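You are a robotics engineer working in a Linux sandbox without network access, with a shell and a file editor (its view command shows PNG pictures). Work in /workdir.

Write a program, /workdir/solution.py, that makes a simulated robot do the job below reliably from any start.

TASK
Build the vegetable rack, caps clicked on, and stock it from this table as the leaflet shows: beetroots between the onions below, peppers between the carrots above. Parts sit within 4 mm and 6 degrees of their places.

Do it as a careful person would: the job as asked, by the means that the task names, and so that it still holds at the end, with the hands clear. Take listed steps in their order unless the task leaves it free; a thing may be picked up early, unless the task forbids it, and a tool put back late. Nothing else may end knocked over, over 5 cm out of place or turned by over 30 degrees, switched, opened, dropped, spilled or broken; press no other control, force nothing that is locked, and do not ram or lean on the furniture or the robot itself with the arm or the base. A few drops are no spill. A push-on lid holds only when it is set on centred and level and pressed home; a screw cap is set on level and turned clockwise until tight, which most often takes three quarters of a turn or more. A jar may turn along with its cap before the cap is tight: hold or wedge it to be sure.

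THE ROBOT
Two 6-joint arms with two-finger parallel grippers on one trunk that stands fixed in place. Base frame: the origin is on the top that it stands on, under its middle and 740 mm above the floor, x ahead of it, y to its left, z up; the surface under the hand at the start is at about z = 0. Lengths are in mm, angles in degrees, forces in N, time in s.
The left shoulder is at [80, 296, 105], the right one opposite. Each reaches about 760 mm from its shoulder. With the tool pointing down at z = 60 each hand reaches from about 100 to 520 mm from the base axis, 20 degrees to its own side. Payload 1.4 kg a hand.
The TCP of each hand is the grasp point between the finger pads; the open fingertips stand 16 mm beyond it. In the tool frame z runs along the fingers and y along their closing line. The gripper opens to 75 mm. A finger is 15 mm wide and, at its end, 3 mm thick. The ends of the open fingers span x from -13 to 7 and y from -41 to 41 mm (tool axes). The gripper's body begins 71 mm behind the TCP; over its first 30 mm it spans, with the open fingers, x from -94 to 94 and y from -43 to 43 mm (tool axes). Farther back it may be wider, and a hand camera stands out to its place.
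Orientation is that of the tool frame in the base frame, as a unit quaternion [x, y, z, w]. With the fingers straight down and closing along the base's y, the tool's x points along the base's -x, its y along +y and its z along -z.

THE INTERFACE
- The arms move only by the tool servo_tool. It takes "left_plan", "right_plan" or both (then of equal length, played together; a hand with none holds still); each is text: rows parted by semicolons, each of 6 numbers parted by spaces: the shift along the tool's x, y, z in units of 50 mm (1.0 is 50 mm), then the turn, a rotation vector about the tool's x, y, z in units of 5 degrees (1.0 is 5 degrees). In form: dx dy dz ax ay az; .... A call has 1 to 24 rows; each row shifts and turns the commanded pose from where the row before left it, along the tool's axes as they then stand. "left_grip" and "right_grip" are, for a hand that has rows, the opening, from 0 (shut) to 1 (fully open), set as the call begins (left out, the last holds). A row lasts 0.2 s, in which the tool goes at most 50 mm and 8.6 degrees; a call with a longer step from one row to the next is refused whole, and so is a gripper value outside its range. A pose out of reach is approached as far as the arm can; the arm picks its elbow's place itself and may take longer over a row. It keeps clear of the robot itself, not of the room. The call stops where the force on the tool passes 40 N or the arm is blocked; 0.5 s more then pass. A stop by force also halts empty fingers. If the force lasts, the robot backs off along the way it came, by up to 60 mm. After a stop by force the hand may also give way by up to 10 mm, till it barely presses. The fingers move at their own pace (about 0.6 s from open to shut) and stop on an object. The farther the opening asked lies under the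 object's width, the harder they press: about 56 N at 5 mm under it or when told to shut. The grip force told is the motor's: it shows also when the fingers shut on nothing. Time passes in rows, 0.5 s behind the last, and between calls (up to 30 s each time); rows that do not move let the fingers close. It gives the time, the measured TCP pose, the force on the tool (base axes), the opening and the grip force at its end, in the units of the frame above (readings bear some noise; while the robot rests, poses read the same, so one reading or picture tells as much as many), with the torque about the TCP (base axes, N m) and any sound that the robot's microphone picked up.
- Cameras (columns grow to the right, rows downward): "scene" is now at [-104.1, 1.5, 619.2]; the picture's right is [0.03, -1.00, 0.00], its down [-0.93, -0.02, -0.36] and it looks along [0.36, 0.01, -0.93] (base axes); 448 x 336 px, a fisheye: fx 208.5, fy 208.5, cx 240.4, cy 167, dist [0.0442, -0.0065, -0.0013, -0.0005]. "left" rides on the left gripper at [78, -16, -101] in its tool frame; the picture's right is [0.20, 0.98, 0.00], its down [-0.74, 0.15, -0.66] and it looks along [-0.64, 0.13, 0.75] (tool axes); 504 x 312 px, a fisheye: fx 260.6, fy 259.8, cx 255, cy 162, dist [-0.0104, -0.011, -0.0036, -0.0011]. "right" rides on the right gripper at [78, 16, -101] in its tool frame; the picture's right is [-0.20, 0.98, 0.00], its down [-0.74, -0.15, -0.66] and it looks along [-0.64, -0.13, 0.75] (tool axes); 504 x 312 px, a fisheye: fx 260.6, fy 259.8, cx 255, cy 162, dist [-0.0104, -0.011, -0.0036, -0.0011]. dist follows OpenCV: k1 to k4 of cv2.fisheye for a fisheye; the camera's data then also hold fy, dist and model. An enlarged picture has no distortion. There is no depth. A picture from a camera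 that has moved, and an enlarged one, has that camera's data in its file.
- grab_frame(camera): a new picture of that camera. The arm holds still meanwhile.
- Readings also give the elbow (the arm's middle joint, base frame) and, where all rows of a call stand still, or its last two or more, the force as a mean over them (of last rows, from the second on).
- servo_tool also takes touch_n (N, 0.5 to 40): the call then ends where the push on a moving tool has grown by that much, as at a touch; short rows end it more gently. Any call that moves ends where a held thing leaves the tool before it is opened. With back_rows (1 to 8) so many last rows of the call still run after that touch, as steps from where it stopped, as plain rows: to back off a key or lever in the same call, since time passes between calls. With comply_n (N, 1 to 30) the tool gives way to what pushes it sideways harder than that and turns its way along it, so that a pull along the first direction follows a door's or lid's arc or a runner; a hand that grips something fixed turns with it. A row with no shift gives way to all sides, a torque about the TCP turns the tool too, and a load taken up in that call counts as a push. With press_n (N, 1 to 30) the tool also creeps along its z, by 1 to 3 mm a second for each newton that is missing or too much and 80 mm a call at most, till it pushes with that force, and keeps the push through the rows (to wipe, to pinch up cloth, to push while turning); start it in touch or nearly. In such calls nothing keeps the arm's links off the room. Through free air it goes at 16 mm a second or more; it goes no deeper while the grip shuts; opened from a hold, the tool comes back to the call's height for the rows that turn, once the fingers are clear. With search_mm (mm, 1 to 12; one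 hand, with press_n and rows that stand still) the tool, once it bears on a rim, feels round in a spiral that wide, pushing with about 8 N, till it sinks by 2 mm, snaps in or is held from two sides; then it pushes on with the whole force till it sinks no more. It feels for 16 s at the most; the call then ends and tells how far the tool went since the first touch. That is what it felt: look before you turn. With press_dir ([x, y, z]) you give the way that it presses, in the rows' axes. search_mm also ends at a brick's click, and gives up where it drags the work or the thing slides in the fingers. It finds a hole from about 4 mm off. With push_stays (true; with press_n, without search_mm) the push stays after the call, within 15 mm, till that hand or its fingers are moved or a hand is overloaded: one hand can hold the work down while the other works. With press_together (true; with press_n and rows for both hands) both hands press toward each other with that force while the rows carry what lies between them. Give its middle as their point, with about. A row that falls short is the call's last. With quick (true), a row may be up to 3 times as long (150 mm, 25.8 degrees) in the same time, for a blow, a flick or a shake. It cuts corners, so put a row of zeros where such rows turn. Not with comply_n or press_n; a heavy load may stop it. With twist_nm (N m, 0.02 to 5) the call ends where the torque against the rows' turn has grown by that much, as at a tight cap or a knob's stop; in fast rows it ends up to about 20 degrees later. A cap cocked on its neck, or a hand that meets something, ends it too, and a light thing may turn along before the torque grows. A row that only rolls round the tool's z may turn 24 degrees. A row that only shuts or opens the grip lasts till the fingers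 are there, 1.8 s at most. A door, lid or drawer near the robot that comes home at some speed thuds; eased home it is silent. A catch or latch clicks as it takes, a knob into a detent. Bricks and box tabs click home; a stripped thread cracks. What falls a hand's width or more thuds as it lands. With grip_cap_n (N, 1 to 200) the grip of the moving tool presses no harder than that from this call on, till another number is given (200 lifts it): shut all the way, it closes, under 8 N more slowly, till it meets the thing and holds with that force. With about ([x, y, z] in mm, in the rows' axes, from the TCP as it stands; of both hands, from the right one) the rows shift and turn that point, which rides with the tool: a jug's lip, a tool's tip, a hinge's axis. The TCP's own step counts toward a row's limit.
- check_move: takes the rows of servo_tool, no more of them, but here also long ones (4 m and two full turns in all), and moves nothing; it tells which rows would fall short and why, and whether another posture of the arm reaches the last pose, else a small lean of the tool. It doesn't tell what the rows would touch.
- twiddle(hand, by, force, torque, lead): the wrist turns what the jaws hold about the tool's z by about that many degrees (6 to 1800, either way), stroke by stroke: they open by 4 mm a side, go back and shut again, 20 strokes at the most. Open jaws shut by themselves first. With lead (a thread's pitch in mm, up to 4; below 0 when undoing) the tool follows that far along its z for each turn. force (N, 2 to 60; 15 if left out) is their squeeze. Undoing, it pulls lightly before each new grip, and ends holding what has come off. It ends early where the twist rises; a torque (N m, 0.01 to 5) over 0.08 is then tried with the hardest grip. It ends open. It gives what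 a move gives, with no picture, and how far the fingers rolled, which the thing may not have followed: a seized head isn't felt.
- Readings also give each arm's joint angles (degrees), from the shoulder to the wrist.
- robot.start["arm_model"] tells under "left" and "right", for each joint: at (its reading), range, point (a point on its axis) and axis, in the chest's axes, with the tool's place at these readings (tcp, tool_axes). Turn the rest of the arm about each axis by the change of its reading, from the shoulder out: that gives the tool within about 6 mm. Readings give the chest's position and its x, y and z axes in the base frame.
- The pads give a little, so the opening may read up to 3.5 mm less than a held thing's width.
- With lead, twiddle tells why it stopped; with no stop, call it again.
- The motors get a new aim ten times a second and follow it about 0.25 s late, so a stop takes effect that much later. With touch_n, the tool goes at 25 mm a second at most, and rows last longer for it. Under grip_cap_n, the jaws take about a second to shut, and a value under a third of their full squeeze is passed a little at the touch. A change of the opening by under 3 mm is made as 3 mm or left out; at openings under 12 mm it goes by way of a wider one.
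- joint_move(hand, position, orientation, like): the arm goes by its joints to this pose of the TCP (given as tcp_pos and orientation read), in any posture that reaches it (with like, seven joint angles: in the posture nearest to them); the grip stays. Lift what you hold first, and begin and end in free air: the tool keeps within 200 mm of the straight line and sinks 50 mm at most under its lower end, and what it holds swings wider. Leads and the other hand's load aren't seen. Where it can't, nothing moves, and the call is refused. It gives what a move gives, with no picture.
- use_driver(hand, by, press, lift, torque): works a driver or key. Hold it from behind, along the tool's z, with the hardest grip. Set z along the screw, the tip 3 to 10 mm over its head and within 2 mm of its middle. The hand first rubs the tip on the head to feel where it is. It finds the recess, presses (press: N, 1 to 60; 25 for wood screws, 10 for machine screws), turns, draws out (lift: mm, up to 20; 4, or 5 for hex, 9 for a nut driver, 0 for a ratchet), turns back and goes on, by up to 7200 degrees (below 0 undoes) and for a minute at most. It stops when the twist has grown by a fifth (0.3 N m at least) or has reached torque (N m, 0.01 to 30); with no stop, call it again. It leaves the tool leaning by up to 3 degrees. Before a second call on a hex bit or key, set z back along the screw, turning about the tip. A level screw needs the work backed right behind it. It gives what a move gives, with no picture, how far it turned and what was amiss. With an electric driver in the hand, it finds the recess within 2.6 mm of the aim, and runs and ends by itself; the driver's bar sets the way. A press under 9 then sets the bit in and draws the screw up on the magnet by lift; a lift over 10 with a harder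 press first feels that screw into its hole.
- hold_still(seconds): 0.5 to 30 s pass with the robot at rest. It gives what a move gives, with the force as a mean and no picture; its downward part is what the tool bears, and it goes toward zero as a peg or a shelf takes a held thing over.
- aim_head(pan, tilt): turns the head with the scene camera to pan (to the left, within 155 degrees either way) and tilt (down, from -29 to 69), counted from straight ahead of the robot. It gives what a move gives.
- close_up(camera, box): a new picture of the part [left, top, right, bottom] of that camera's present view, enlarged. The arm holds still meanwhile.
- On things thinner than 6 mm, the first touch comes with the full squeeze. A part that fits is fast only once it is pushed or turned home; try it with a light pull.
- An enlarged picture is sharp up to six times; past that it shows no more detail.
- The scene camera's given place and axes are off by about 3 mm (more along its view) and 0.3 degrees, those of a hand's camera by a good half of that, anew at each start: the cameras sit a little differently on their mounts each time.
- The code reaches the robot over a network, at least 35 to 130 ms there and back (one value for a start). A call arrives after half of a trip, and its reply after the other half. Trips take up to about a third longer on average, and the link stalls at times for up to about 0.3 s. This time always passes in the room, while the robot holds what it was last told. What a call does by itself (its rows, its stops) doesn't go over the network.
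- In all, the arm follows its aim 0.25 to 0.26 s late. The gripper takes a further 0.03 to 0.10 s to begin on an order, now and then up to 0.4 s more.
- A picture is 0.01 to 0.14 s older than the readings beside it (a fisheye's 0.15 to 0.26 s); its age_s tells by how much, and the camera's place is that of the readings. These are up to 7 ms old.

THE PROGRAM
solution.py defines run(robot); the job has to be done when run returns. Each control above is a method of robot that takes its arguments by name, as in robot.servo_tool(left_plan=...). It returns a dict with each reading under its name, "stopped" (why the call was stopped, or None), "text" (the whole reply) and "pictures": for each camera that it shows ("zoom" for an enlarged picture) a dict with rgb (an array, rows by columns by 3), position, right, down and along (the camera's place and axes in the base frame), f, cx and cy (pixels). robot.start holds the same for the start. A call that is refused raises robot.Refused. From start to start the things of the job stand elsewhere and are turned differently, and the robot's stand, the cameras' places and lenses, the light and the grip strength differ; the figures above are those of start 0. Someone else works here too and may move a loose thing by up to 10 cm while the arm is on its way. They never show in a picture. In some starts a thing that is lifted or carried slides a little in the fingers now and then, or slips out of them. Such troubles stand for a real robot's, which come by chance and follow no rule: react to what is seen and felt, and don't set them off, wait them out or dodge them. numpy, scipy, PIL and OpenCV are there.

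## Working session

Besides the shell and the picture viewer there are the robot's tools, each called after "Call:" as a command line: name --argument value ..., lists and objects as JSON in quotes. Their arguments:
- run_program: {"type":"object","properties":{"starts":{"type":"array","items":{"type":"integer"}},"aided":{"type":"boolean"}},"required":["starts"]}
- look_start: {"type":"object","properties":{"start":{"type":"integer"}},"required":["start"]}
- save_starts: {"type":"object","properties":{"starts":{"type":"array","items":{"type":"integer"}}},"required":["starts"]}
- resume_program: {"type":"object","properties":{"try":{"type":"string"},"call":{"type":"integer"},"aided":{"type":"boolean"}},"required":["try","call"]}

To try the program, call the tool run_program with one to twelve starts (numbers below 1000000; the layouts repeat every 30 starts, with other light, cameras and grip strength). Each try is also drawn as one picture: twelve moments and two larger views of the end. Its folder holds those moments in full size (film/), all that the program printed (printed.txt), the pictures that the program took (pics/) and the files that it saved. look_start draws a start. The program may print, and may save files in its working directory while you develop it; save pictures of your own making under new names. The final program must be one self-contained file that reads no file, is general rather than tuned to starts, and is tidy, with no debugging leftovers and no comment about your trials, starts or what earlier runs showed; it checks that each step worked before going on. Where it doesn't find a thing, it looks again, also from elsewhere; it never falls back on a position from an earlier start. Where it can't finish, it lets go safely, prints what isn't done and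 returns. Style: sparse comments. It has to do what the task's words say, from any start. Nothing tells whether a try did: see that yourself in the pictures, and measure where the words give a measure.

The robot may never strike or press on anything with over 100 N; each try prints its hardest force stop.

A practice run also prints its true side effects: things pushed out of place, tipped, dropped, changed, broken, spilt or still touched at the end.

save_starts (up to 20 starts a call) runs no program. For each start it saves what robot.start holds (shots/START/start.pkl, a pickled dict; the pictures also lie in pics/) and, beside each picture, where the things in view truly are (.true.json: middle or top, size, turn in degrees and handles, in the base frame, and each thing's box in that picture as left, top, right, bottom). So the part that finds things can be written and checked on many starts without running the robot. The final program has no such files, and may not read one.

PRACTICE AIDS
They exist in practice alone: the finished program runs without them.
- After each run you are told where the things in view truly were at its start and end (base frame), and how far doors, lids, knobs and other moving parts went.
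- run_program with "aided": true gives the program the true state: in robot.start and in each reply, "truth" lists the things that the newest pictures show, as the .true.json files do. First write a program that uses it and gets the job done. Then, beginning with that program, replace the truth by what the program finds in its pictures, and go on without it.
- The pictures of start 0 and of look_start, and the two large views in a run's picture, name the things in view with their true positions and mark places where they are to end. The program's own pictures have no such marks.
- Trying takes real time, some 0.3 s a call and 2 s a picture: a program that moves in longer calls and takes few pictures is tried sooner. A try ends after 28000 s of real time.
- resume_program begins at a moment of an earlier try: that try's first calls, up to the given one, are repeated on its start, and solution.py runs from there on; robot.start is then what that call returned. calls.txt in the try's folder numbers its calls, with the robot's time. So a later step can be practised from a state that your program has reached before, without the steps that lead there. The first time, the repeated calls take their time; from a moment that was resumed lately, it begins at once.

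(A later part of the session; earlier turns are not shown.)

```bash
cd /workdir && cat src/p5_table.py
```

```text
# ------------------------------------------------------------------- table

HEAD_AIMS = [{"pan": pan, "tilt": down} for pan, down in ((-6, 56), (12, 60), (-24, 52))]
TABLE_AREA = ((0, 700), (-900, 660))
SEAT, CAP_GAP = 12.0, 1.5
FLAT = np.diag([4, 4, 0.15, 0.03, 0.03, 2.0]) ** 2
BALLS = ("onion", "beetroot")
PLUMP = (*BALLS, "pepper")
VEGETABLES = (*PLUMP, "carrot")

# The leaflet, step by step: what goes where in which basket.
LEAFLET = [
    ("onion", "green", [shift(x, y, FLOOR + 25) for x, y in grid((-73, 73), (-34, 34))]),
    ("beetroot", "green", [shift(0, y, FLOOR + 23) for y in (-34, 34)]),
    ("post", "green", [shift(x, y, SEAT) for x, y in LUGS]),
    ("yellow", "green", [shift(z=SEAT + SHOULDER - RING_FOOT)]),
    ("cap", "yellow", [shift(x, y, RIM + CAP_GAP) for x, y in LUGS]),
    ("carrot", "yellow", [shift(0, y, FLOOR + 14) @ turn("y", 90) for y in (-50, 50)]),
    ("pepper", "yellow", [shift(x, 0, FLOOR + 38) for x in (-44, 44)]),
]
COUNTS = {kind: len(poses) for kind, _, poses in LEAFLET}
LIMITS = (0.55, 0.58, 0.64, 0.7, 0.78, 0.85, 1.0, np.inf)  # The misfit that is let pass after so many corrections.
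SEATED = {"post": (0.7, 0.7, 3, 0.5, 0.5, 0.01), "yellow": (2, 2, 2, 0.7, 0.7, 1), "cap": (1.5, 1.5, 3, 2, 2, 0.01)}


def freedom(thing):
    """The covariance of how a resting thing may lie off its known pose."""
    if thing.base is not None and thing.kind in SEATED:
        return np.diag(SEATED[thing.kind]) ** 2
    if thing.kind in (*BASKETS, "holder"):
        return FLAT
    if thing.kind == "post" and tilt(thing.pose) < 45:
        return np.diag([3, 3, 2.5, 0.3, 0.3, 0.01]) ** 2
    return np.diag([5, 5, 0.4, 0.3, 0.3, 4 if abs(thing.pose[2, 2]) < 0.7 else 0.01]) ** 2


def misfit(thing, slot):
    """How far a thing is from a slot, as a share of what is allowed."""
    local = inv(slot.pose) @ thing.pose
    lean = abs(np.degrees(np.arcsin(local[1, 2]))) if thing.kind == "carrot" else tilt(local)
    off = norm(local[:3, 3] * (1, 1, 0.5 if thing.kind in SEATED else 1))
    off += 0.4 * (thing.kind == "onion")  # An onion leans, so its outline tells its middle less well.
    return max(off / 4, 0 if thing.kind in BALLS else lean / 6)


def gap_between(thing, other):
    load = LOADS[thing.kind]
    return Space(other.solids()).gaps(apply(thing.pose, load[:, :3])[None], load[:, 3]).min()


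class Table:
    """What is known to be on the table, and the head's camera that watches it."""

    def __init__(self, robot, arms):
        self.robot, self.arms = robot, arms
        self.correction, self.doubt = None, np.diag([0.25, 0.25, 0.25, 0.02, 0.02, 0.02]) ** 2
        self.green, self.yellow, self.holder = Thing("green"), Thing("yellow"), Thing("holder")
        self.tray = self.overview = None
        self.attempts = 0
        self.parts, self.room, self.phantoms = [self.yellow], [], []
        baskets = {"green": self.green, "yellow": self.yellow}
        self.slots = [Thing(kind, pose, baskets[basket]) for kind, basket, poses in LEAFLET for pose in poses]

    @property
    def things(self):
        held = [arm.held for arm in self.arms]
        return [thing for thing in (self.green, self.holder, *self.parts) if thing not in held]

    @property
    def stacked(self):
        return self.yellow.base is not None

    def loose(self, kind):
        return [thing for thing in self.things if thing.kind == kind and thing.base is None]

    def missing(self, kind):
        return COUNTS[kind] - sum(thing.kind == kind for thing in self.parts)

    def open_slots(self, kind=None):
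        filled = [thing.base for thing in self.parts]
        return [slot for slot in self.slots if slot not in filled and kind in (None, slot.kind)]

    def forget(self, thing):
        thing.rest_on(None)
        if thing in self.parts[1:]:
            self.parts.remove(thing)

    def space(self, arm, *ignored):
        solids = [part for thing in [*self.things, self.tray] if thing not in (None, *ignored) for part in thing.solids()]
        other = self.arms[arm is self.arms[0]]
        for centres, radii in other.body(PARK, 0)[:8]:
            solids.append(rod(centres[0], centres[-1], radii.max() + 25))
        return Space(self.room + solids + [solid(other.foot, (35, 100, 20), 5), rod(
            other.foot[:3, 3], other.foot[:3, 3] + (0, 0, 160), 60)], self.overview.eye)

    def support(self, place):
        """The basket or tray that lies under a place, if any."""
        for thing, half in ((self.yellow, (110, 75)), (self.green, (110, 75)), (self.tray, (150, 125))):
            if thing and thing.place[2] < place[2] and (abs(apply(inv(thing.pose), [place])[0, :2]) < half).all():
                return thing
        return None

    def floor_at(self, place):
        support = self.support(place)
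        return support.place[2] + FLOOR if support else 0.0

    def lay(self, thing):
        """Takes a thing that was let go to lie at rest."""
        if thing.kind not in RESTS:
            thing.pose = levelled(thing.pose, 0 if thing.kind in BASKETS else HOLDER_FLOOR)
            return
        rest, (x, y, _) = RESTS[thing.kind][0][0], thing.pose[:3, 2]
        spin = turn("z", np.degrees(np.arctan2(y, x)) * (tilt(rest) > 45))
        thing.pose = shift(*thing.place[:2], self.floor_at(thing.place + (0, 0, 10))) @ spin @ rest

    def astray(self, least=0):
        """The vegetables that are too far off their places and worth another try."""
        return [thing for thing in self.things if thing.kind in VEGETABLES and thing.base
                and misfit(thing, thing.base) > max(least, LIMITS[thing.base.mends])]

    def free_spots(self, thing):
        """Slots on the bare table or tray where a thing could wait."""
        poses, margin = [], 30
        if thing.kind in RESTS:
            rest = RESTS[thing.kind][0][0]
            headings = (0, 90, 180, 270) if tilt(rest) > 45 else (0,)
            poses = [shift(x, y, self.floor_at((x, y, 10))) @ turn("z", angle) @ rest for x, y, angle
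                     in grid(np.arange(160, 540, 60), np.arange(-750, self.holder.place[1], 60), headings)
                     if self.support((x, y, 10)) in (None, self.tray)]
        elif thing.kind in BASKETS:
            x, y, angle = grid(span(105, 15), span(105, 15), span(15, 15)).T
            poses, margin = levelled(thing.pose, 0) @ shift(x, y) @ turn("z", angle), 10
        tray = self.tray.solids()[thing.kind in RESTS:] if self.tray else []
        space = Space(self.room[1:] + tray + [part for other in self.things if other is not thing
                                              for part in other.solids()])
        load = LOADS[thing.kind]
        return [Thing(thing.kind, pose) for pose in poses
                if space.gaps(apply(pose, load[:, :3])[None], load[:, 3]).min() > margin]

    @contextlib.contextmanager
    def imagined(self, kind):
        """For a while, the table as it will be when the turn of a kind of things comes."""
        before = [(thing, thing.base, thing.local) for thing in (self.green, *self.parts)]
        for slot in self.open_slots():
            if slot.kind == kind:
                break
            for thing in self.loose(slot.kind)[:1]:
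                thing.base, thing.local = slot, np.eye(4)
        yield
        for thing, base, local in before:
            thing.base, thing.local = base, local

    # Pictures

    def look(self, points=None, margin=8):
        """A picture from the head, enlarged round points if there are any."""
        if points is None:
            picture = self.robot.grab_frame(camera="scene")["pictures"]["scene"]
        else:
            picture = self.robot.close_up(camera="scene", box=self.overview.box(points, margin))["pictures"]["zoom"]
        pose = camera_pose(picture)
        shot = Shot(picture, pose if self.correction is None else self.correction @ pose, self.doubt)
        shot = shot.without([hull for arm in self.arms for hull in arm.hulls(3)])
        if points is None:
            self.overview = shot
        return shot

    def view_of(self, shot, thing):
        """The picture without what stands in front of a thing."""
        points = thing.points
        far, low = np.percentile(norm((points - shot.eye)[:, :2], axis=1), 90), points[:, 2].min()
        parts = [apply(arm.pose @ arm.grip, SHAPES[arm.held.kind].points) for arm in self.arms
                 if arm.held not in (None, thing)]
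        for other in self.things:
            if other is thing:
                continue
            hulls = [other.points]
            if other.kind in BASKETS:
                hulls = apply(other.pose, LUG_HULLS[other.kind])
                eye, middle = apply(inv(other.pose), [shot.eye, points.mean(0)])
                parts += [apply(other.pose, hull) for normal, offset, hull in SCREENS
                          if low < other.place[2] + RIM - 5
                          and ((eye @ normal > offset) != (middle @ normal > offset) or middle[2] < 0)]
            alike = SHAPES[other.kind].colour == SHAPES[thing.kind].colour
            parts += [hull for hull in hulls
                      if alike or hull[:, 2].max() > low + 4 and norm((hull.mean(0) - shot.eye)[:2]) < far]
        return shot.tinted(self.green.points).without(parts)

    def track(self, shot, thing, cover=None, least=0.45):
        """Moves a thing to where the picture shows it: True if it does, None if the place is hidden."""
        shot, shape = self.view_of(shot, thing), SHAPES[thing.kind]
        pose, _, matched = shot.locate(shape, thing.pose, freedom(thing) if cover is None else cover)
        if matched > least:
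            thing.pose = pose
            return True
        return False if shot.seen_share(shape, thing.pose) > 0.4 else None

    def watch(self, thing):
        return self.track(self.look(thing.points), thing)

    # The survey

    def find_part(self, kind, size, cover, floors=(0,)):
        """Pose and covariance of a basket or the holder, wherever it stands."""
        screens = [apply(self.yellow.pose, 1.04 * SHAPES["yellow"].points)] if kind == "holder" else []
        shape, frames, overview = SHAPES[kind], [], self.overview.without(screens)
        for floor in floors:
            plan = overview.plan(shape.colour, floor + 0.55 * shape.points[:, 2].max(), TABLE_AREA, 4)
            frames += [(*frame_of(patch), floor) for patch in patches(*plan, 3)]
        frames.sort(key=lambda frame: abs(frame[1] - size[0]) + 2 * abs(frame[2] - size[1]))
        x, y, angle = grid(span(72, 3), span(27, 3), span(12, 2)).T
        steps, best = shift(x, y) @ turn("z", angle), (None, None, 0)
        for frame, _, _, floor in frames[:3]:
            start = levelled(frame, floor)
            start, _ = overview.search(shape, start, start @ steps, (4, 9))
            shot = self.look(apply(start, shape.points), 14).without(screens)
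            start, _ = shot.search(shape, start, start @ steps, (3, 7))
            best = max(best, shot.fit(shape, start, cover), key=lambda fit: fit[2])
            if best[2] > 0.7:
                break
        if best[2] < 0.45:
            raise Setback(f"the {kind} part is not to be seen")
        return best[:2]

    def level_camera(self):
        """Corrects the head camera's pose so that the baskets lie flat on the table."""
        loose = np.diag([8, 8, 8, 1, 1, 3.0]) ** 2
        found = [self.find_part(kind, (290, 190), loose) for kind in BASKETS]
        camera = self.overview.pose
        info, pull = np.diag(np.repeat([4.0, 0.3], 3) ** -2), np.zeros(6)
        for pose, cover in found:
            rates = slopes(lambda step: stepped(camera, step) @ inv(camera) @ pose, np.zeros(6))[2:5]
            weight = inv(cover[2:5, 2:5] + np.diag([0.2, 0.08, 0.08]) ** 2)
            info += rates.T @ weight @ rates
            pull += rates.T @ weight @ step_between(pose, levelled(pose, 0))[2:5]
        self.correction = stepped(camera, np.linalg.solve(info, pull)) @ inv(camera)
        self.overview.pose = self.correction @ camera
        self.green.pose, self.yellow.pose = (levelled(self.correction @ pose, 0) for pose, _ in found)
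        self.holder.pose = self.find_part("holder", (250, 75), FLAT)[0]

    def find_baskets(self):
        def move(basket, pose):
            flip = abs(step_between(basket.pose, pose)[5]) > 90
            basket.pose = pose @ turn("z", 180 * flip)

        if self.green in self.things and self.watch(self.green) is False:
            move(self.green, self.find_part("green", (290, 190), FLAT)[0])
        if self.yellow in self.things and not self.watch(self.yellow):
            slot = next(slot for slot in self.slots if slot.kind == "yellow")
            pose = self.find_part("yellow", (290, 190), FLAT, (0, slot.place[2]))[0]
            self.yellow.rest_on(slot if distance(pose, slot.pose) < 6 else None)
            if self.stacked:
                self.yellow.local = np.eye(4)
            move(self.yellow, pose)

    def find_tray(self):
        share, points = self.overview.plan("wicker", 10, TABLE_AREA, 4)
        offsets = np.stack(np.broadcast_arrays(span(240, 4)[:, None], span(240, 4), 0), -1)
        best = 0.5
        for angle in np.arange(0, 180, 1.5):
            beyond = (np.abs(apply(turn("z", -angle), offsets)[..., :2]) - (162, 138)).max(-1)
            inner, outer = (beyond < 0) & (beyond > -60), (beyond > 0) & (beyond < 20)
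            scores = cv2.filter2D(share, -1, inner / inner.sum() - outer / outer.sum(), borderType=cv2.BORDER_CONSTANT)
            if scores.max() > best:
                best, place = scores.max(), points.reshape(-1, 3)[scores.argmax()]
                self.tray = Thing("tray", shift(*place[:2]) @ turn("z", angle))

    def find_room(self):
        """The walls, the leaflet that leans at the back, and what stands beyond the holder."""
        warmth, points = self.overview.plan("warmth", 0, ((400, 900), (-750, 500)), 5)
        x, y = points[..., 0], points[..., 1]
        limit = 0.4 * np.percentile(warmth[(abs(x - 640) < 40) & (y > -100)], 30) + 0.6 * np.median(warmth[x > 800])
        ends = np.where((cv2.medianBlur(warmth.astype(np.float32), 3) < limit) & (x < 780), x, 0).max(0)
        wall = np.percentile(ends[y[0] > -100], 75)
        covered = np.convolve(ends < wall - 90, np.ones(30) / 30, "valid") > 0.95
        edge = np.flatnonzero(covered)[-1] + 29 if covered.any() else 29
        foot = np.percentile(ends[max(edge - 60, 0):edge - 2], 70)
        side = min(thing.place[1] for thing in self.things) - 80
        self.room = [
            solid(shift(z=-50), (2000, 2000, 50)), rod((0, 0, 0), (-170, 0, 600), 55),
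            solid(shift(wall + 100), (105, 2000, 2000)), solid(shift(y=side - 100), (2000, 100, 2000)),
            solid(shift(foot, y[0, edge] - 215) @ turn("y", 30) @ shift(20, 0, 150), (20, 225, 150)),
            solid(shift(400, self.holder.place[1] + 245, 40), (280, 200, 40))]

    @property
    def area(self):
        return (0, 600), (TABLE_AREA[1][0], self.holder.place[1] + 120)

    def spot(self, shot, area):
        """The loose things that a picture shows, wherever they rest."""
        caps = [thing.points for thing in self.things if thing.kind == "cap" and thing.base]
        shot, found = shot.tinted(self.green.points).without(caps), []
        levels = [(shot.without([self.yellow.points] * self.stacked), 2, area)]
        if self.stacked:
            levels.append((shot, self.yellow.place[2] + FLOOR, np.add.outer(self.yellow.place[:2], (-140, 140))))
        for (view, floor, region), kind in itertools.product(levels, RESTS):
            if kind == "cap":
                view = view.without([thing.points for thing in found + self.things if thing.kind in BALLS])
            for pose, score in detect(view, kind, floor, region):
                if kind in BALLS and purple_kind(view, pose) != kind:
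                    continue
                ray, below = pose[:3, 3] - shot.eye, self.floor_at(pose[:3, 3] + (0, 0, 5))
                if abs(below - floor) < 10 and ray[2] < -0.45 * norm(ray):
                    found.append(Thing(kind, shift(*ray * (below - floor) / ray[2]) @ pose, score=score))
        return found

    def notice(self, shot, centre):
        """Corrects the loose things near centre where a picture from a hand clearly shows them elsewhere."""
        found = self.spot(shot, np.add.outer(centre[:2], (-140, 140)))
        for kind in RESTS:
            things, sights = self.loose(kind), [seen for seen in found if seen.kind == kind]
            ways = np.reshape([distance(a.pose, b.pose) for a in things for b in sights], (len(things), len(sights)))
            for a, b in zip(*linear_sum_assignment(np.minimum(ways, 35))):
                if 7 < ways[a, b] < 35 and sights[b].score > things[a].score - 0.1:
                    things[a].pose, things[a].score = sights[b].pose, sights[b].score

    def admit(self, found):
        """Takes in the likeliest of the things found, as many as the job has."""
        def merit(thing):
            return thing.score - 0.15 * sum(distance(thing.pose, pose) < 15 for pose in self.phantoms)

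        for thing in sorted(found, key=merit, reverse=True):
            apart = all(gap_between(thing, other) > -8 for other in self.parts[1:])
            if apart and merit(thing) > 0.5 and self.missing(thing.kind):
                self.parts.append(thing)
                for slot in sorted(self.open_slots(thing.kind), key=lambda slot: misfit(thing, slot))[:1]:
                    if misfit(thing, slot) < (11 if thing.kind in VEGETABLES and slot.tries else 1):
                        thing.rest_on(slot)

    def find_loose(self):
        overview = self.overview.tinted(self.green.points)
        marks = [patch for colour in ("purple", "pepper", "orange", "red")
                 for patch in patches(*overview.plan(colour, 15, self.area, 2.5))]
        found = []
        while marks:
            pixels = overview.pixels(np.array([mark.mean(0) for mark in marks]))
            near = (np.abs(pixels[:, None] - pixels) < 36).all(-1)
            group = near[near.sum(1).argmax()]
            found += self.spot(self.look(np.vstack(list(itertools.compress(marks, group))), 14), self.area)
            marks = list(itertools.compress(marks, ~group))
        return found

    def find_posts(self):
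        """The posts that stand in the holder or in the sockets."""
        found = []
        for poses in ([self.holder.pose @ shift(x, 0, HOLDER_FLOOR) for x in HOLDER_PLACES],
                      [slot.pose for slot in self.open_slots("post") if slot.tries]):
            posts = [Thing("post", pose) for pose in poses]
            if posts:
                shot = self.look(np.vstack([post.points for post in posts]))
                for post in posts:
                    steps = grid(span(3, 1), span(3, 1), *[[0]] * 4)
                    post.score = shot.search(SHAPES["post"], post.pose, stepped(post.pose, steps))[1] + 0.15
                found += posts
        return found

    def hidden(self, thing):
        """Whether the head is unable to see the place of a thing."""
        return bool(self.view_of(self.overview, thing).seen_share(SHAPES[thing.kind], thing.pose) < 0.6)

    def survey(self):
        """Finds everything anew that the head can see; the arms have to be out of the way."""
        if self.holder.local is None:
            self.robot.aim_head(**HEAD_AIMS[self.attempts % len(HEAD_AIMS)])
            self.correction, self.attempts = None, self.attempts + 1
            self.look()
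            self.level_camera()
        else:
            self.look()
        self.find_baskets()
        if self.open_slots("post") and self.watch(self.holder) is False:
            self.holder.pose = self.find_part("holder", (250, 75), FLAT)[0]
        unseen = []
        for thing in self.things[2:]:
            if thing is self.yellow:
                continue
            if thing.base is None:
                thing.score = min(thing.score, 0.72)
                unseen += [thing] * self.hidden(thing)
                self.forget(thing)
            elif thing.kind != "cap" and (thing.base.base is self.yellow or not self.stacked):
                if self.watch(thing) is False or misfit(thing, thing.base) > (1.5 if thing.kind == "post" else 11):
                    self.forget(thing)
                elif thing.kind == "post":
                    thing.local = np.eye(4)
        if not self.room:
            self.find_tray()
        self.admit(self.find_loose() + (self.find_posts() if self.missing("post") else []) + unseen)
        if not self.room:
            self.find_room()
```

```bash
cd /workdir && cat src/p6_job.py
```

```text
# --------------------------------------------------------------------- job

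# Parts that are fitted: how far above its seat each engages, and the depths that it is lowered by.
FITS = {
    "post": (RIM - SEAT, (8, 16, 28, 42)),
    "yellow": (POST_LENGTH - SHOULDER, (10, 20, 32)),
    "cap": (POST_LENGTH - SHOULDER - RIM + RING_FOOT - CAP_GAP, (9,)),
}
GRIP_SIGMAS = {**dict.fromkeys(HANDLING, (3.5, 0.7, 3.5, 1, 2.5, 1)), **dict.fromkeys(PLUMP, (2.5, 0.8, 2.5, 0.3, 0.3, 0.3)),
               "carrot": (1.1, 0.7, 1.1, 0.6, 1.2, 0.6)}
LATE = ("cap", "carrot", "pepper")
SHORTFALLS = (0, 12, 20, 28, 38)  # A carrot may be laid this far short of its place and pushed the rest.
EASY, FAIR = 9.0, 11.0  # Costs of transfers.
SETBACKS, STEPS = 20, 150


class Transfer:
    """A way for an arm to carry a thing to a slot."""

    def __init__(self, thing, slot, arm=None, pick=None, place=None):
        self.thing, self.slot, self.arm, self.pick, self.place = thing, slot, arm, pick, place
        self.cost, self.grip = np.inf if place is None else place.cost, None


def cheapest(options):
    return min(options, key=lambda option: option.cost)


class Job:
    def __init__(self, robot):
        self.robot = robot
        self.arms = [Arm(robot, "left"), Arm(robot, "right")]
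        self.table = Table(robot, self.arms)
        self.rng = np.random.default_rng(0)
        self.plan = None
        self.hunted = self.cleared = False
        self.unchecked, self.flips = None, (0, 180)

    # Getting about

    def unfold(self):
        for arm in self.arms:
            tool = shift(*arm.pose[:3, 3] + (0, 0, 140)) @ facing(0, 50)
            arm.slide(tool, 30)
            arm.anchor()
            arm.swing(PARK)

    def travel(self, arm, angles, opening=None):
        self.park(self.arms[arm is self.arms[0]])
        if arm.adrift:
            arm.anchor()
        for waypoint in Router(arm, self.table.space(arm), max(arm.opening, opening or 0), self.rng).route(angles):
            arm.refuge = arm.angles
            arm.swing(waypoint, 32 if arm.held else 45, opening=opening)
        arm.refuge = None

    def park(self, arm):
        if np.abs(arm.angles - PARK).max() > 6:
            self.travel(arm, PARK)

    def recover(self):
        """Backs out of whatever the hands were at, and surveys the table."""
        for arm in self.arms:
            if arm.held and not fits_between(arm.held.kind, arm.opening):
                self.table.forget(arm.held)
                arm.held = None
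            if not arm.held and arm.reply[arm.name + "_grasp_force"] > 5:
                arm.fingers(arm.opening + 12)
            refuge, arm.refuge = arm.refuge, None
            if refuge is not None:
                arm.sore.append(arm.angles)
                arm.swing(refuge, 14)
            if arm.adrift:
                arm.anchor()
        for arm in self.arms:
            self.park(arm)
        self.table.survey()
        self.hunted, self.unchecked = False, None

    # Looking with the hands

    def sight(self, arm, basket):
        """Looks at a basket from the head and from the hand, to learn where the arm truly is."""
        watched = self.table.watch(basket)
        shot, shape, matched = self.table.view_of(arm.look(), basket), SHAPES[basket.kind], 0
        if shot.seen_share(shape, basket.pose) > 0.2 and watched is not False:
            cover = carried(shot.doubt, shot.pose, basket.pose)
            shot.doubt = np.zeros((6, 6))
            start, _, _ = shot.locate(shape, basket.pose, cover)
            pose, cover, matched = shot.fit(shape, start, np.diag([30, 30, 30, 9, 9, 9.0]) ** 2, reaches=(3, 2, 2))
        if matched > 0.5:
            camera = basket.pose @ inv(pose) @ shot.pose
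            arm.learn(arm.raw, camera, carried(cover + np.diag([0.3, 0.3, 0.1, 0.03, 0.03, 0.1]) ** 2, pose, camera))
        elif watched is False:
            raise Setback(f"the {basket.kind} basket is not where it was")

    def viewpoints(self, arm, target, count):
        """Joint angles from which the hand's camera looks toward a point, with room to spare."""
        bearing, pitch, lean, reach, down = self.rng.uniform(
            (-60, 25, -25, 190, -12), (60, 100, 25, 300, 12), (count, 5)).T
        radial = target - arm.foot[:3, 3]
        cameras = facing(np.degrees(np.arctan2(radial[1], radial[0])) + bearing, pitch, lean) @ arm.mount
        cameras[:, :3, 3] = target - reach[:, None] * (cameras @ turn("x", down))[:, :3, 2]
        angles = arm.angles_for(cameras @ inv(arm.mount))
        angles = angles[(arm.leeway(angles) > 8) & (angles[:, 2] > 30) & (np.abs(angles[:, 4] - 90) < 45)]
        if len(angles):
            margin = 60 if not arm.views else 35 if len(arm.views) < 3 else 20
            angles = angles[clearance(arm, self.table.space(arm), angles, WIDEST) > margin]
        return angles

    def calibrate(self, arm):
        baskets = [self.table.yellow, self.table.green]
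        while len(arm.views) < 6 and arm.outings < 12:
            arm.outings += 1
            options = []
            for basket in baskets:
                for angles in self.viewpoints(arm, basket.place + (0, 0, 30), 400)[:40]:
                    rates, noise = arm.camera_slopes(arm.raw_for(angles))
                    gain = np.linalg.slogdet(noise + np.diag([1, 1, 1, 0.2, 0.2, 0.2]) ** 2
                                             + rates @ arm.error_cover @ rates.T)[1]
                    way = norm(angles - arm.angles)
                    options.append((gain - way / 150 - 3 * (way < 20), angles, basket))
            if options:
                _, angles, basket = max(options, key=lambda option: option[0])
                self.travel(arm, angles)
                self.sight(arm, basket)

    @property
    def ready_arms(self):
        return [arm for arm in self.arms if len(arm.views) >= 3]

    def hunt(self):
        """Looks for missing things with the hands' cameras, first where the head can't see."""
        table, self.hunted = self.table, True
        points = grid(np.arange(100, 600, 40), np.arange(-800, table.holder.place[1] + 100, 40), [16])
        space = table.space(self.arms[0])
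        points = points[space.gaps(points[:, None], [0]).min(1) > 0]
        worth = np.array([1 + 20 * table.hidden(Thing("cap", shift(*point[:2]))) for point in points], float)
        for _ in range(10):
            if not any(map(table.missing, RESTS)):
                return
            options = []
            for arm, target in itertools.product(self.ready_arms, self.rng.choice(points, 8, p=worth / worth.sum())):
                for angles in self.viewpoints(arm, target, 100)[:3]:
                    arm.lens.pose = arm.camera_at(arm.raw_for(angles), arm.errors)
                    seen = arm.lens.shows(arm.lens.pixels(points), 25) & (norm(points - arm.lens.eye, axis=1) < 400)
                    seen[seen] = space.sight_gap(arm.lens.eye, points[seen]) > 0
                    options.append((worth[seen].sum(), arm, angles, seen))
            if options:
                _, arm, angles, seen = max(options, key=lambda option: option[0])
                self.travel(arm, angles, WIDEST)
                table.admit(table.spot(arm.look(), table.area))
                worth[seen] *= 0.1
        table.phantoms.clear()

    # Choosing

    def goals(self, thing, slot, space):
        """The poses that a thing may be given at a slot, and what speaks against each."""
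        if slot.kind == "yellow":
            return slot.pose @ turn("z", np.array([0, 180])), 0
        poses, costs, load = slot.pose[None], 0, LOADS[slot.kind]
        if slot.kind == "carrot" and slot.base:
            placed = [other for other in self.table.things if other.kind == "carrot" and other.base]
            flip, short = grid([180 * (other.local[2, 2] < 0) for other in placed[:1]] or self.flips, SHORTFALLS).T
            poses = slot.pose @ shift(y=-np.sign(slot.local[1, 3]) * short) @ turn("x", flip)
            costs = np.array([way and 6 + way / 20 + self.push_for(thing, pose, slot).cost / 4
                              for pose, way in zip(poses, short)])
        if slot.kind in VEGETABLES:
            costs = np.where(space.gaps(apply(poses, load[:, :3]), load[:, 3]).min(1) > -6, costs, np.inf)
        return poses, costs

    def transfers(self, thing, slots, start=None):
        """For each slot, the best way to carry a thing there from where it is or from start."""
        options = [[Transfer(thing, slot)] for slot in slots]
        for arm in self.ready_arms:
            space = self.table.space(arm, thing)
            starts = picks(arm, space, start or thing)
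            costs = np.array([[pick.cost] for pick in starts])
            for slot, ways in zip(slots, options):
                goals, extras = self.goals(thing, slot, space)
                ends = places(arm, space, thing.kind, goals, HANDLING[thing.kind].grips, costs + extras)
                ways += [Transfer(thing, slot, arm, pick, place) for pick, place in zip(starts, ends)]
        return [cheapest(ways) for ways in options]

    def pairings(self, slots):
        """The best way to share out the loose things among slots, as one transfer for each."""
        ways = [self.transfers(thing, slots) for thing in self.table.loose(slots[0].kind)]
        costs = np.reshape([min(way.cost, 25) for row in ways for way in row], (-1, len(slots)))
        return [ways[row][column] for row, column in zip(*linear_sum_assignment(costs))]

    def detour(self, thing, slot):
        """The best transfer of a thing to a free spot from which it can go on to the slot."""
        spots, best = self.table.free_spots(thing), Transfer(thing, None)
        self.rng.shuffle(spots)
        for first in range(0, min(len(spots), 240), 40):
            ways = [way for way in self.transfers(thing, spots[first:first + 40]) if np.isfinite(way.cost)]
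            with self.table.imagined(slot.kind):
                for way in ways:
                    way.cost += self.transfers(thing, [slot], way.slot)[0].cost
            best = cheapest([best, *ways])
            if best.cost < 2 * EASY or first and np.isfinite(best.cost):
                break
        return best

    def effort(self, slot):
        """What it takes to put a thing into a slot; a post has to come straight from the holder."""
        things, costs = self.table.loose(slot.kind), [np.inf]
        if slot.kind == "post":
            return min(costs + [self.transfers(thing, [slot])[0].cost for thing in things])
        for arm in self.ready_arms:
            space = self.table.space(arm, *things)
            goals, extras = self.goals(None, slot, space)
            costs.append(cheapest(places(arm, space, slot.kind, goals, HANDLING[slot.kind].grips, extras)).cost)
        return min(costs)

    def hardship(self, site, bound=np.inf):
        """The effort at the rack's hardest place if the green basket stands at a site; inf from a bound on."""
        worst = 0
        for kind in ("cap", "carrot", "post", "yellow"):
            with self.table.imagined(kind):
                self.table.green.pose = site
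                worst = max(worst, *map(self.effort, self.table.open_slots(kind)))
            if worst >= bound:
                return np.inf
        return worst

    def siting(self):
        """A short transfer of the green basket, if it is still empty and stands too close to an arm."""
        green, best = self.table.green, None
        worst = self.hardship(green.pose) if self.table.open_slots() == self.table.slots else 0
        for reach, bearable in ((46, FAIR), (110, 2 * EASY)):
            if worst > bearable:
                spots = [spot for spot in self.table.free_spots(green) if distance(spot.pose, green.pose) < reach]
                spots.sort(key=lambda spot: -min(distance(spot.pose, arm.foot) for arm in self.arms))
                for way in self.transfers(green, spots[:40:2]):
                    cost = self.hardship(way.slot.pose, worst - 0.5) if worst > FAIR and way.cost < EASY else np.inf
                    if cost < worst:
                        best, worst = way, cost
        return best

    def clearing(self):
        """A transfer that saves a thing from being walled in by the rack, or turns it round, if one is needed."""
        for kind in LATE:
            options = []
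            with self.table.imagined(kind):
                for flip in self.flips[:2 if kind == "carrot" else 1]:
                    either, self.flips = self.flips, (flip,)
                    ways, self.flips = self.pairings(self.table.open_slots(kind)), either
                    options.append((sum(min(way.cost, 25) for way in ways), flip, ways))
            _, flip, ways = min(options)
            if kind == "carrot":
                self.flips = (flip,)
            for direct in ways:
                way = self.detour(direct.thing, direct.slot) if direct.cost > EASY else direct
                if way.cost < direct.cost - 1:
                    return way
        self.cleared = True
        return None

    def choose(self, slots):
        """The next transfer. Where parts get in each other's way, the hardest of the slots goes first."""
        kind = slots[0].kind
        things = self.table.loose(kind)
        if not things:
            raise Setback(f"a {kind} is not to be found")
        ways = self.pairings(slots) if kind in LATE else [
            cheapest(ways) for ways in zip(*(self.transfers(thing, slots) for thing in things))]
        way = max(ways, key=lambda way: way.cost)
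        if kind in LATE and (kind != "carrot" or way.cost > 2 * EASY):
            way = cheapest(ways)
        if way.cost > 2 * EASY:
            way = cheapest([way] + [self.detour(thing, way.slot) for thing in things[:2]])
        if not np.isfinite(way.cost):
            raise Setback(f"no way to move a {kind}")
        return way

    # Taking

    def recheck(self, arm, thing):
        """Finds a thing again with the hand that hovers over it."""
        shot = arm.look(thing.points if thing.kind == "cap" else None, 80)
        self.table.notice(shot, thing.place)
        if not self.table.track(shot, thing) and not self.table.watch(thing):
            self.table.forget(thing)
            self.table.phantoms.append(thing.pose)
            raise Setback(f"the {thing.kind} is not where it was")

    def take(self, plan):
        arm, thing, pick, handling = plan.arm, plan.thing, plan.pick, HANDLING[plan.thing.kind]
        grip, planned = inv(pick.tool) @ pick.pose, thing.pose
        self.travel(arm, arm.angles_for(pick.hover), handling.opening_for(thing))
        self.recheck(arm, thing)
        if norm(step_between(planned, thing.pose)) > 12:
            return
        pose = thing.pose @ inv(planned) @ pick.pose
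        tool = pose @ inv(grip)
        arm.refuge = arm.angles
        arm.slide(stepped(tool, 0.35 * step_between(pick.tool, pick.hover)))
        arm.slide(tool, 8)
        arm.settle(tool, within=1.5)
        arm.fingers(0, grip_cap_n=handling.squeeze)
        if not fits_between(thing.kind, arm.opening):
            self.table.forget(thing)
            raise Setback(f"the fingers missed the {thing.kind}")
        thing.rest_on(None)
        arm.held, arm.grip, self.plan = thing, inv(arm.pose) @ pose, plan
        arm.grip[1, 3] = grip[1, 3]
        plan.grip, tool = arm.grip, arm.pose
        raised = shift(z=handling.lift) @ tool
        arm.refuge = arm.angles_for(raised)
        arm.slide(raised, 12)
        if (raised - arm.pose)[2, 3] > 13 + 2 * WEIGHTS[thing.kind]:
            arm.slide(tool, 8)
            self.let_go(arm, pick)
            raise Setback(f"something came along with the {thing.kind}")

    # Placing

    def gauge(self, arm, basket):
        """Finds where the held thing is, from the hand and the head; returns the doubt in that."""
        thing, tool, shot = arm.held, arm.pose, arm.look()
        thing.pose = tool @ self.plan.grip
        cover = carried(spread(tool, GRIP_SIGMAS[thing.kind]), tool, thing.pose)
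        cover = inv(inv(cover) + np.diag([0, 0, 1 / 2.5, 0, 0, 0]) ** 2)
        view, pose = self.table.view_of(shot, thing), thing.pose
        view.doubt = np.diag([0.5, 0.5, 0.5, 0.08, 0.08, 0.08]) ** 2
        seen, left, matched = view.locate(SHAPES[thing.kind], pose, cover)
        if matched > 0.6:
            pose, cover = seen, left
        view, doubt = self.table.view_of(shot, basket), carried(shot.doubt, shot.pose, basket.pose)
        view.doubt = np.zeros((6, 6))
        seen, left, matched = view.locate(SHAPES[basket.kind], basket.pose, doubt)
        if matched > 0.5:
            pose, doubt = basket.pose @ inv(seen) @ pose, left
        thing.pose = pose
        cover = cover + carried(doubt, basket.pose, pose) + np.diag([0.4, 0.4, 0.4, 0.1, 0.1, 0.1]) ** 2
        shot = self.table.look(np.vstack([thing.points, thing.points - (0, 0, 20)]))
        self.table.track(shot, thing, cover, 0.72 if thing.kind == "post" else 0.45)
        arm.grip = inv(arm.pose) @ thing.pose
        return cover

    def set_down(self, arm, basket, goal):
        self.gauge(arm, basket)
        tool = goal @ inv(arm.grip)
        arm.slide(shift(z=14) @ tool, 10)
        arm.slide(shift(z=4) @ tool, 4)
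        arm.settle(shift(z=4) @ tool, arm.grip[:3, 3], 0.8)
        arm.slide(shift(z=-1.5) @ tool, 3)

    def seat(self, arm, basket, local):
        """Lowers the held part into or onto its seat, trying a little to each side if it meets the rim."""
        entry, arm.clicks = FITS[arm.held.kind][0], 0
        for aside in (0, 0, 2.5, -2.5, 4.5, -4.5):
            for _ in range(4):
                cover = self.gauge(arm, basket)
                goal = shift(*aside * np.linalg.eigh(cover[:2, :2])[1][:, 1]) @ basket.pose @ local
                over = shift(z=entry + 5) @ goal
                miss = norm(step_between(over, arm.pose @ arm.grip) * (1, 1, 0.3, 0.7, 0.7, 1))
                arm.settle(over @ inv(arm.grip), arm.grip[:3, 3], 0.7)
                if miss < 2:
                    break
            try:
                if self.lower(arm, basket, goal):
                    return
            except Setback:
                # A part that is well engaged would pull the rack along if it were lifted.
                if arm.clicks or (arm.pose @ arm.grip)[2, 3] < goal[2, 3] + entry - 15:
                    return
                raise
            arm.swing(arm.refuge, 8)
            self.sight(arm, basket)
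        raise Setback(f"the {arm.held.kind} doesn't go home")

    def lower(self, arm, basket, goal):
        """Whether the held part goes down to its seat."""
        kind = arm.held.kind
        entry, depths = FITS[kind]
        for depth in depths:
            arm.slide(shift(z=entry - depth) @ goal @ inv(arm.grip), 3)
            reached = goal[2, 3] + entry - (arm.pose @ arm.grip)[2, 3]
            if reached < 0.55 * depth:
                break
        if reached < min(0.55 * depths[-1], 10):
            return False
        if kind == "yellow":
            self.gauge(arm, basket)
            return apply(arm.pose @ arm.grip, np.c_[LUGS, np.zeros(4)])[:, 2].max() < goal[2, 3] + 15
        return kind == "post" or self.press(arm, goal)

    def press(self, arm, goal):
        """Bears down on the held cap; tells whether it clicked."""
        tool = goal @ inv(arm.grip)
        for force in (6, 12, 16, 20, 25, 30):
            if not arm.clicks:
                arm.lean(tool, force, goal[:3, 3])
        arm.lean(tool, 0, goal[:3, 3])
        return arm.clicks > 0

    def let_go(self, arm, place):
        thing, handling = arm.held, HANDLING[arm.held.kind]
        thing.pose = arm.pose @ arm.grip
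        away = stepped(arm.pose, step_between(place.tool, place.hover))
        arm.held, arm.refuge = None, arm.angles_for(away)
        arm.fingers(arm.opening + handling.loose - handling.width + 1.5)
        arm.slide(away, 12)
        arm.refuge = None

    def destination(self, back=False):
        """Where the held thing can go with the grip that it has: to its slot, another one, or back."""
        arm, thing, pick = self.plan.arm, self.plan.thing, self.plan.pick
        space, grips = self.table.space(arm), (inv(pick.pose) @ pick.tool)[None]
        slots = self.table.open_slots(thing.kind) if self.plan.slot.base else [self.plan.slot]
        slots = [] if back else sorted(slots, key=lambda slot: slot is not self.plan.slot)
        for slot in slots + [Thing(thing.kind, pick.pose)] + self.table.free_spots(thing):
            goals, extras = self.goals(thing, slot, space)
            place = places(arm, space, thing.kind, goals, grips, extras)[0]
            if np.isfinite(place.cost):
                return slot, place
        raise Setback(f"no place for the {thing.kind}")

    def deliver(self, slot, place):
        arm, thing, basket = self.plan.arm, self.plan.thing, slot.base
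        local = inv(slot.pose) @ place.pose
        self.travel(arm, arm.angles_for(shift(z=HANDLING[thing.kind].drop) @ place.tool))
        if basket:
            self.sight(arm, basket)
        arm.refuge = arm.angles
        slot.tries += 1
        if thing.kind in FITS and basket:
            self.seat(arm, basket, slot.local @ local)
        else:
            landmark = basket or (self.table.yellow if thing is self.table.green else self.table.green)
            self.set_down(arm, landmark, shift(*slot.allowance) @ slot.pose @ local)
        self.let_go(arm, place)
        thing.rest_on(slot if basket else None)
        self.unchecked = thing.kind
        for other in self.table.things:
            if other.base and other.kind != thing.kind:
                other.base.mends = max(other.base.mends, 4)
        if thing.kind in FITS and basket:
            thing.local = np.eye(4)
            self.inspect(arm, thing)
        else:
            self.table.lay(thing)
            self.recheck(arm, thing)

    def inspect(self, arm, part):
        cover = np.diag([1.5, 1.5, 1.5, 1, 1, 1]) ** 2
        seen = self.table.track(self.table.look(part.points), part, cover)
        if seen is False and not self.table.track(arm.look(), part, cover) or misfit(part, part.base) > 1.2:
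            self.table.forget(part)
            raise Setback(f"the {part.kind} doesn't sit right")
        if part.kind != "yellow":
            part.local = np.eye(4)

    def mend(self, thing):
        """Brings a vegetable closer to its place, by a push or by setting it down anew."""
        slot = thing.base
        slot.mends += 1
        way = self.transfers(thing, [slot])[0]
        direct = way.cost < 2 * EASY and distance(way.place.pose, slot.pose) < 1
        if thing.kind == "carrot" and not direct and abs(thing.local[1, 3]) > max(2.5, abs(thing.local[2, 3])):
            push = self.push_for(thing, thing.pose, slot)
            if np.isfinite(push.cost):
                return self.nudge(push)
        if way.cost < 2 * EASY:
            if thing.kind in PLUMP and distance(thing.pose, slot.pose) < 8:
                slot.allowance = slot.allowance + 0.35 * (slot.place - thing.place) * (1, 1, 0)
            self.take(way)

    def push_for(self, carrot, pose, slot):
        """The best way to push a carrot sideways from a pose to its slot."""
        flip = turn("x", 180 * (pose[:3, 2] @ slot.pose[:3, 2] < 0))
        _, aside, along = -apply(inv(slot.pose), [pose[:3, 3]])[0]
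        way = slot.pose[:3, :3] @ (0, np.sign(aside), np.clip(along / max(abs(aside), 1), -0.7, 0.7))
        starts, ends = shift(*-6 * way) @ pose @ PUSHES, shift(*way) @ slot.pose @ flip @ PUSHES
        options = [Transfer(carrot, slot)]
        for arm in self.ready_arms:
            space, costs = self.table.space(arm, carrot), np.where(ends[:, :3, 0] @ way > 0.3, PUSH_COSTS, np.inf)
            for tools, weight in ((starts, 1), (ends, 1), (shift(z=25) @ starts, 0.3), (shift(z=50) @ starts, 0.3)):
                costs = strain(arm, space, tools, PUSH_OPENING, costs, weight)
            k = costs.argmin()
            visit = Visit(slot.pose @ flip, ends[k], shift(*-8 * way + (0, 0, 4)) @ ends[k], costs[k])
            options.append(Transfer(carrot, slot, arm, Visit(pose, starts[k], shift(z=50) @ starts[k], 0), visit))
        return cheapest(options)

    def nudge(self, push):
        arm, start, end = push.arm, push.pick, push.place
        self.travel(arm, arm.angles_for(start.hover), PUSH_OPENING)
        self.sight(arm, push.slot.base)
        arm.refuge = arm.angles
        arm.slide(start.tool, 8)
        arm.settle(start.tool)
        arm.slide(end.tool, 2)
        arm.insist(end.tool, unit(end.tool[:3, 3] - start.tool[:3, 3]))
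        arm.slide(end.hover, 4)
        arm.swing(arm.refuge, 12)
        arm.refuge, push.thing.pose, self.unchecked = None, end.pose, "carrot"

    # The whole job

    def advance(self):
        """Takes the next step; tells whether the job is done."""
        table = self.table
        kind = next((slot.kind for slot in table.open_slots()), None)
        for arm in self.arms:
            self.calibrate(arm)
        if any(arm.held for arm in self.arms):
            self.deliver(*self.destination(back=bool(self.plan.slot.base and self.siting())))
        elif self.unchecked and (self.unchecked != kind or table.astray(2.5)):
            self.recover()
        elif not self.hunted and any(map(table.missing, RESTS)):
            self.hunt()
        elif not self.unchecked and table.astray():
            self.mend(table.astray()[0])
        elif kind:
            way = self.clearing() if kind == "post" and not self.cleared else self.siting()
            self.take(way or self.choose(table.open_slots(kind)))
        else:
            return True
        return False

    def work(self, unsure=True):
        """Tells whether the job got done."""
        setbacks = 0
        for _ in range(STEPS):
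            try:
                if unsure:
                    self.recover()
                unsure = False
                if self.advance():
                    return True
            except (Setback, self.robot.Refused) as setback:
                print("Looking again:", setback)
                unsure, setbacks = True, setbacks + 1
                if setbacks == SETBACKS:
                    break
        return False

    def give_up(self):
        """Sets down what a hand still holds, clears the hands and tells what is left to do."""
        for _ in range(3):
            with contextlib.suppress(Setback, self.robot.Refused):
                self.recover()
                if not any(arm.held for arm in self.arms):
                    break
                self.deliver(*self.destination(back=True))
        left = [slot.kind for slot in self.table.open_slots()]
        print("Not done:", ", ".join(f"{left.count(kind)} x {kind}" for kind in dict.fromkeys(left)) or "last check")


def run(robot):
    job = Job(robot)
    job.unfold()
    if not job.work():
        job.give_up()
```

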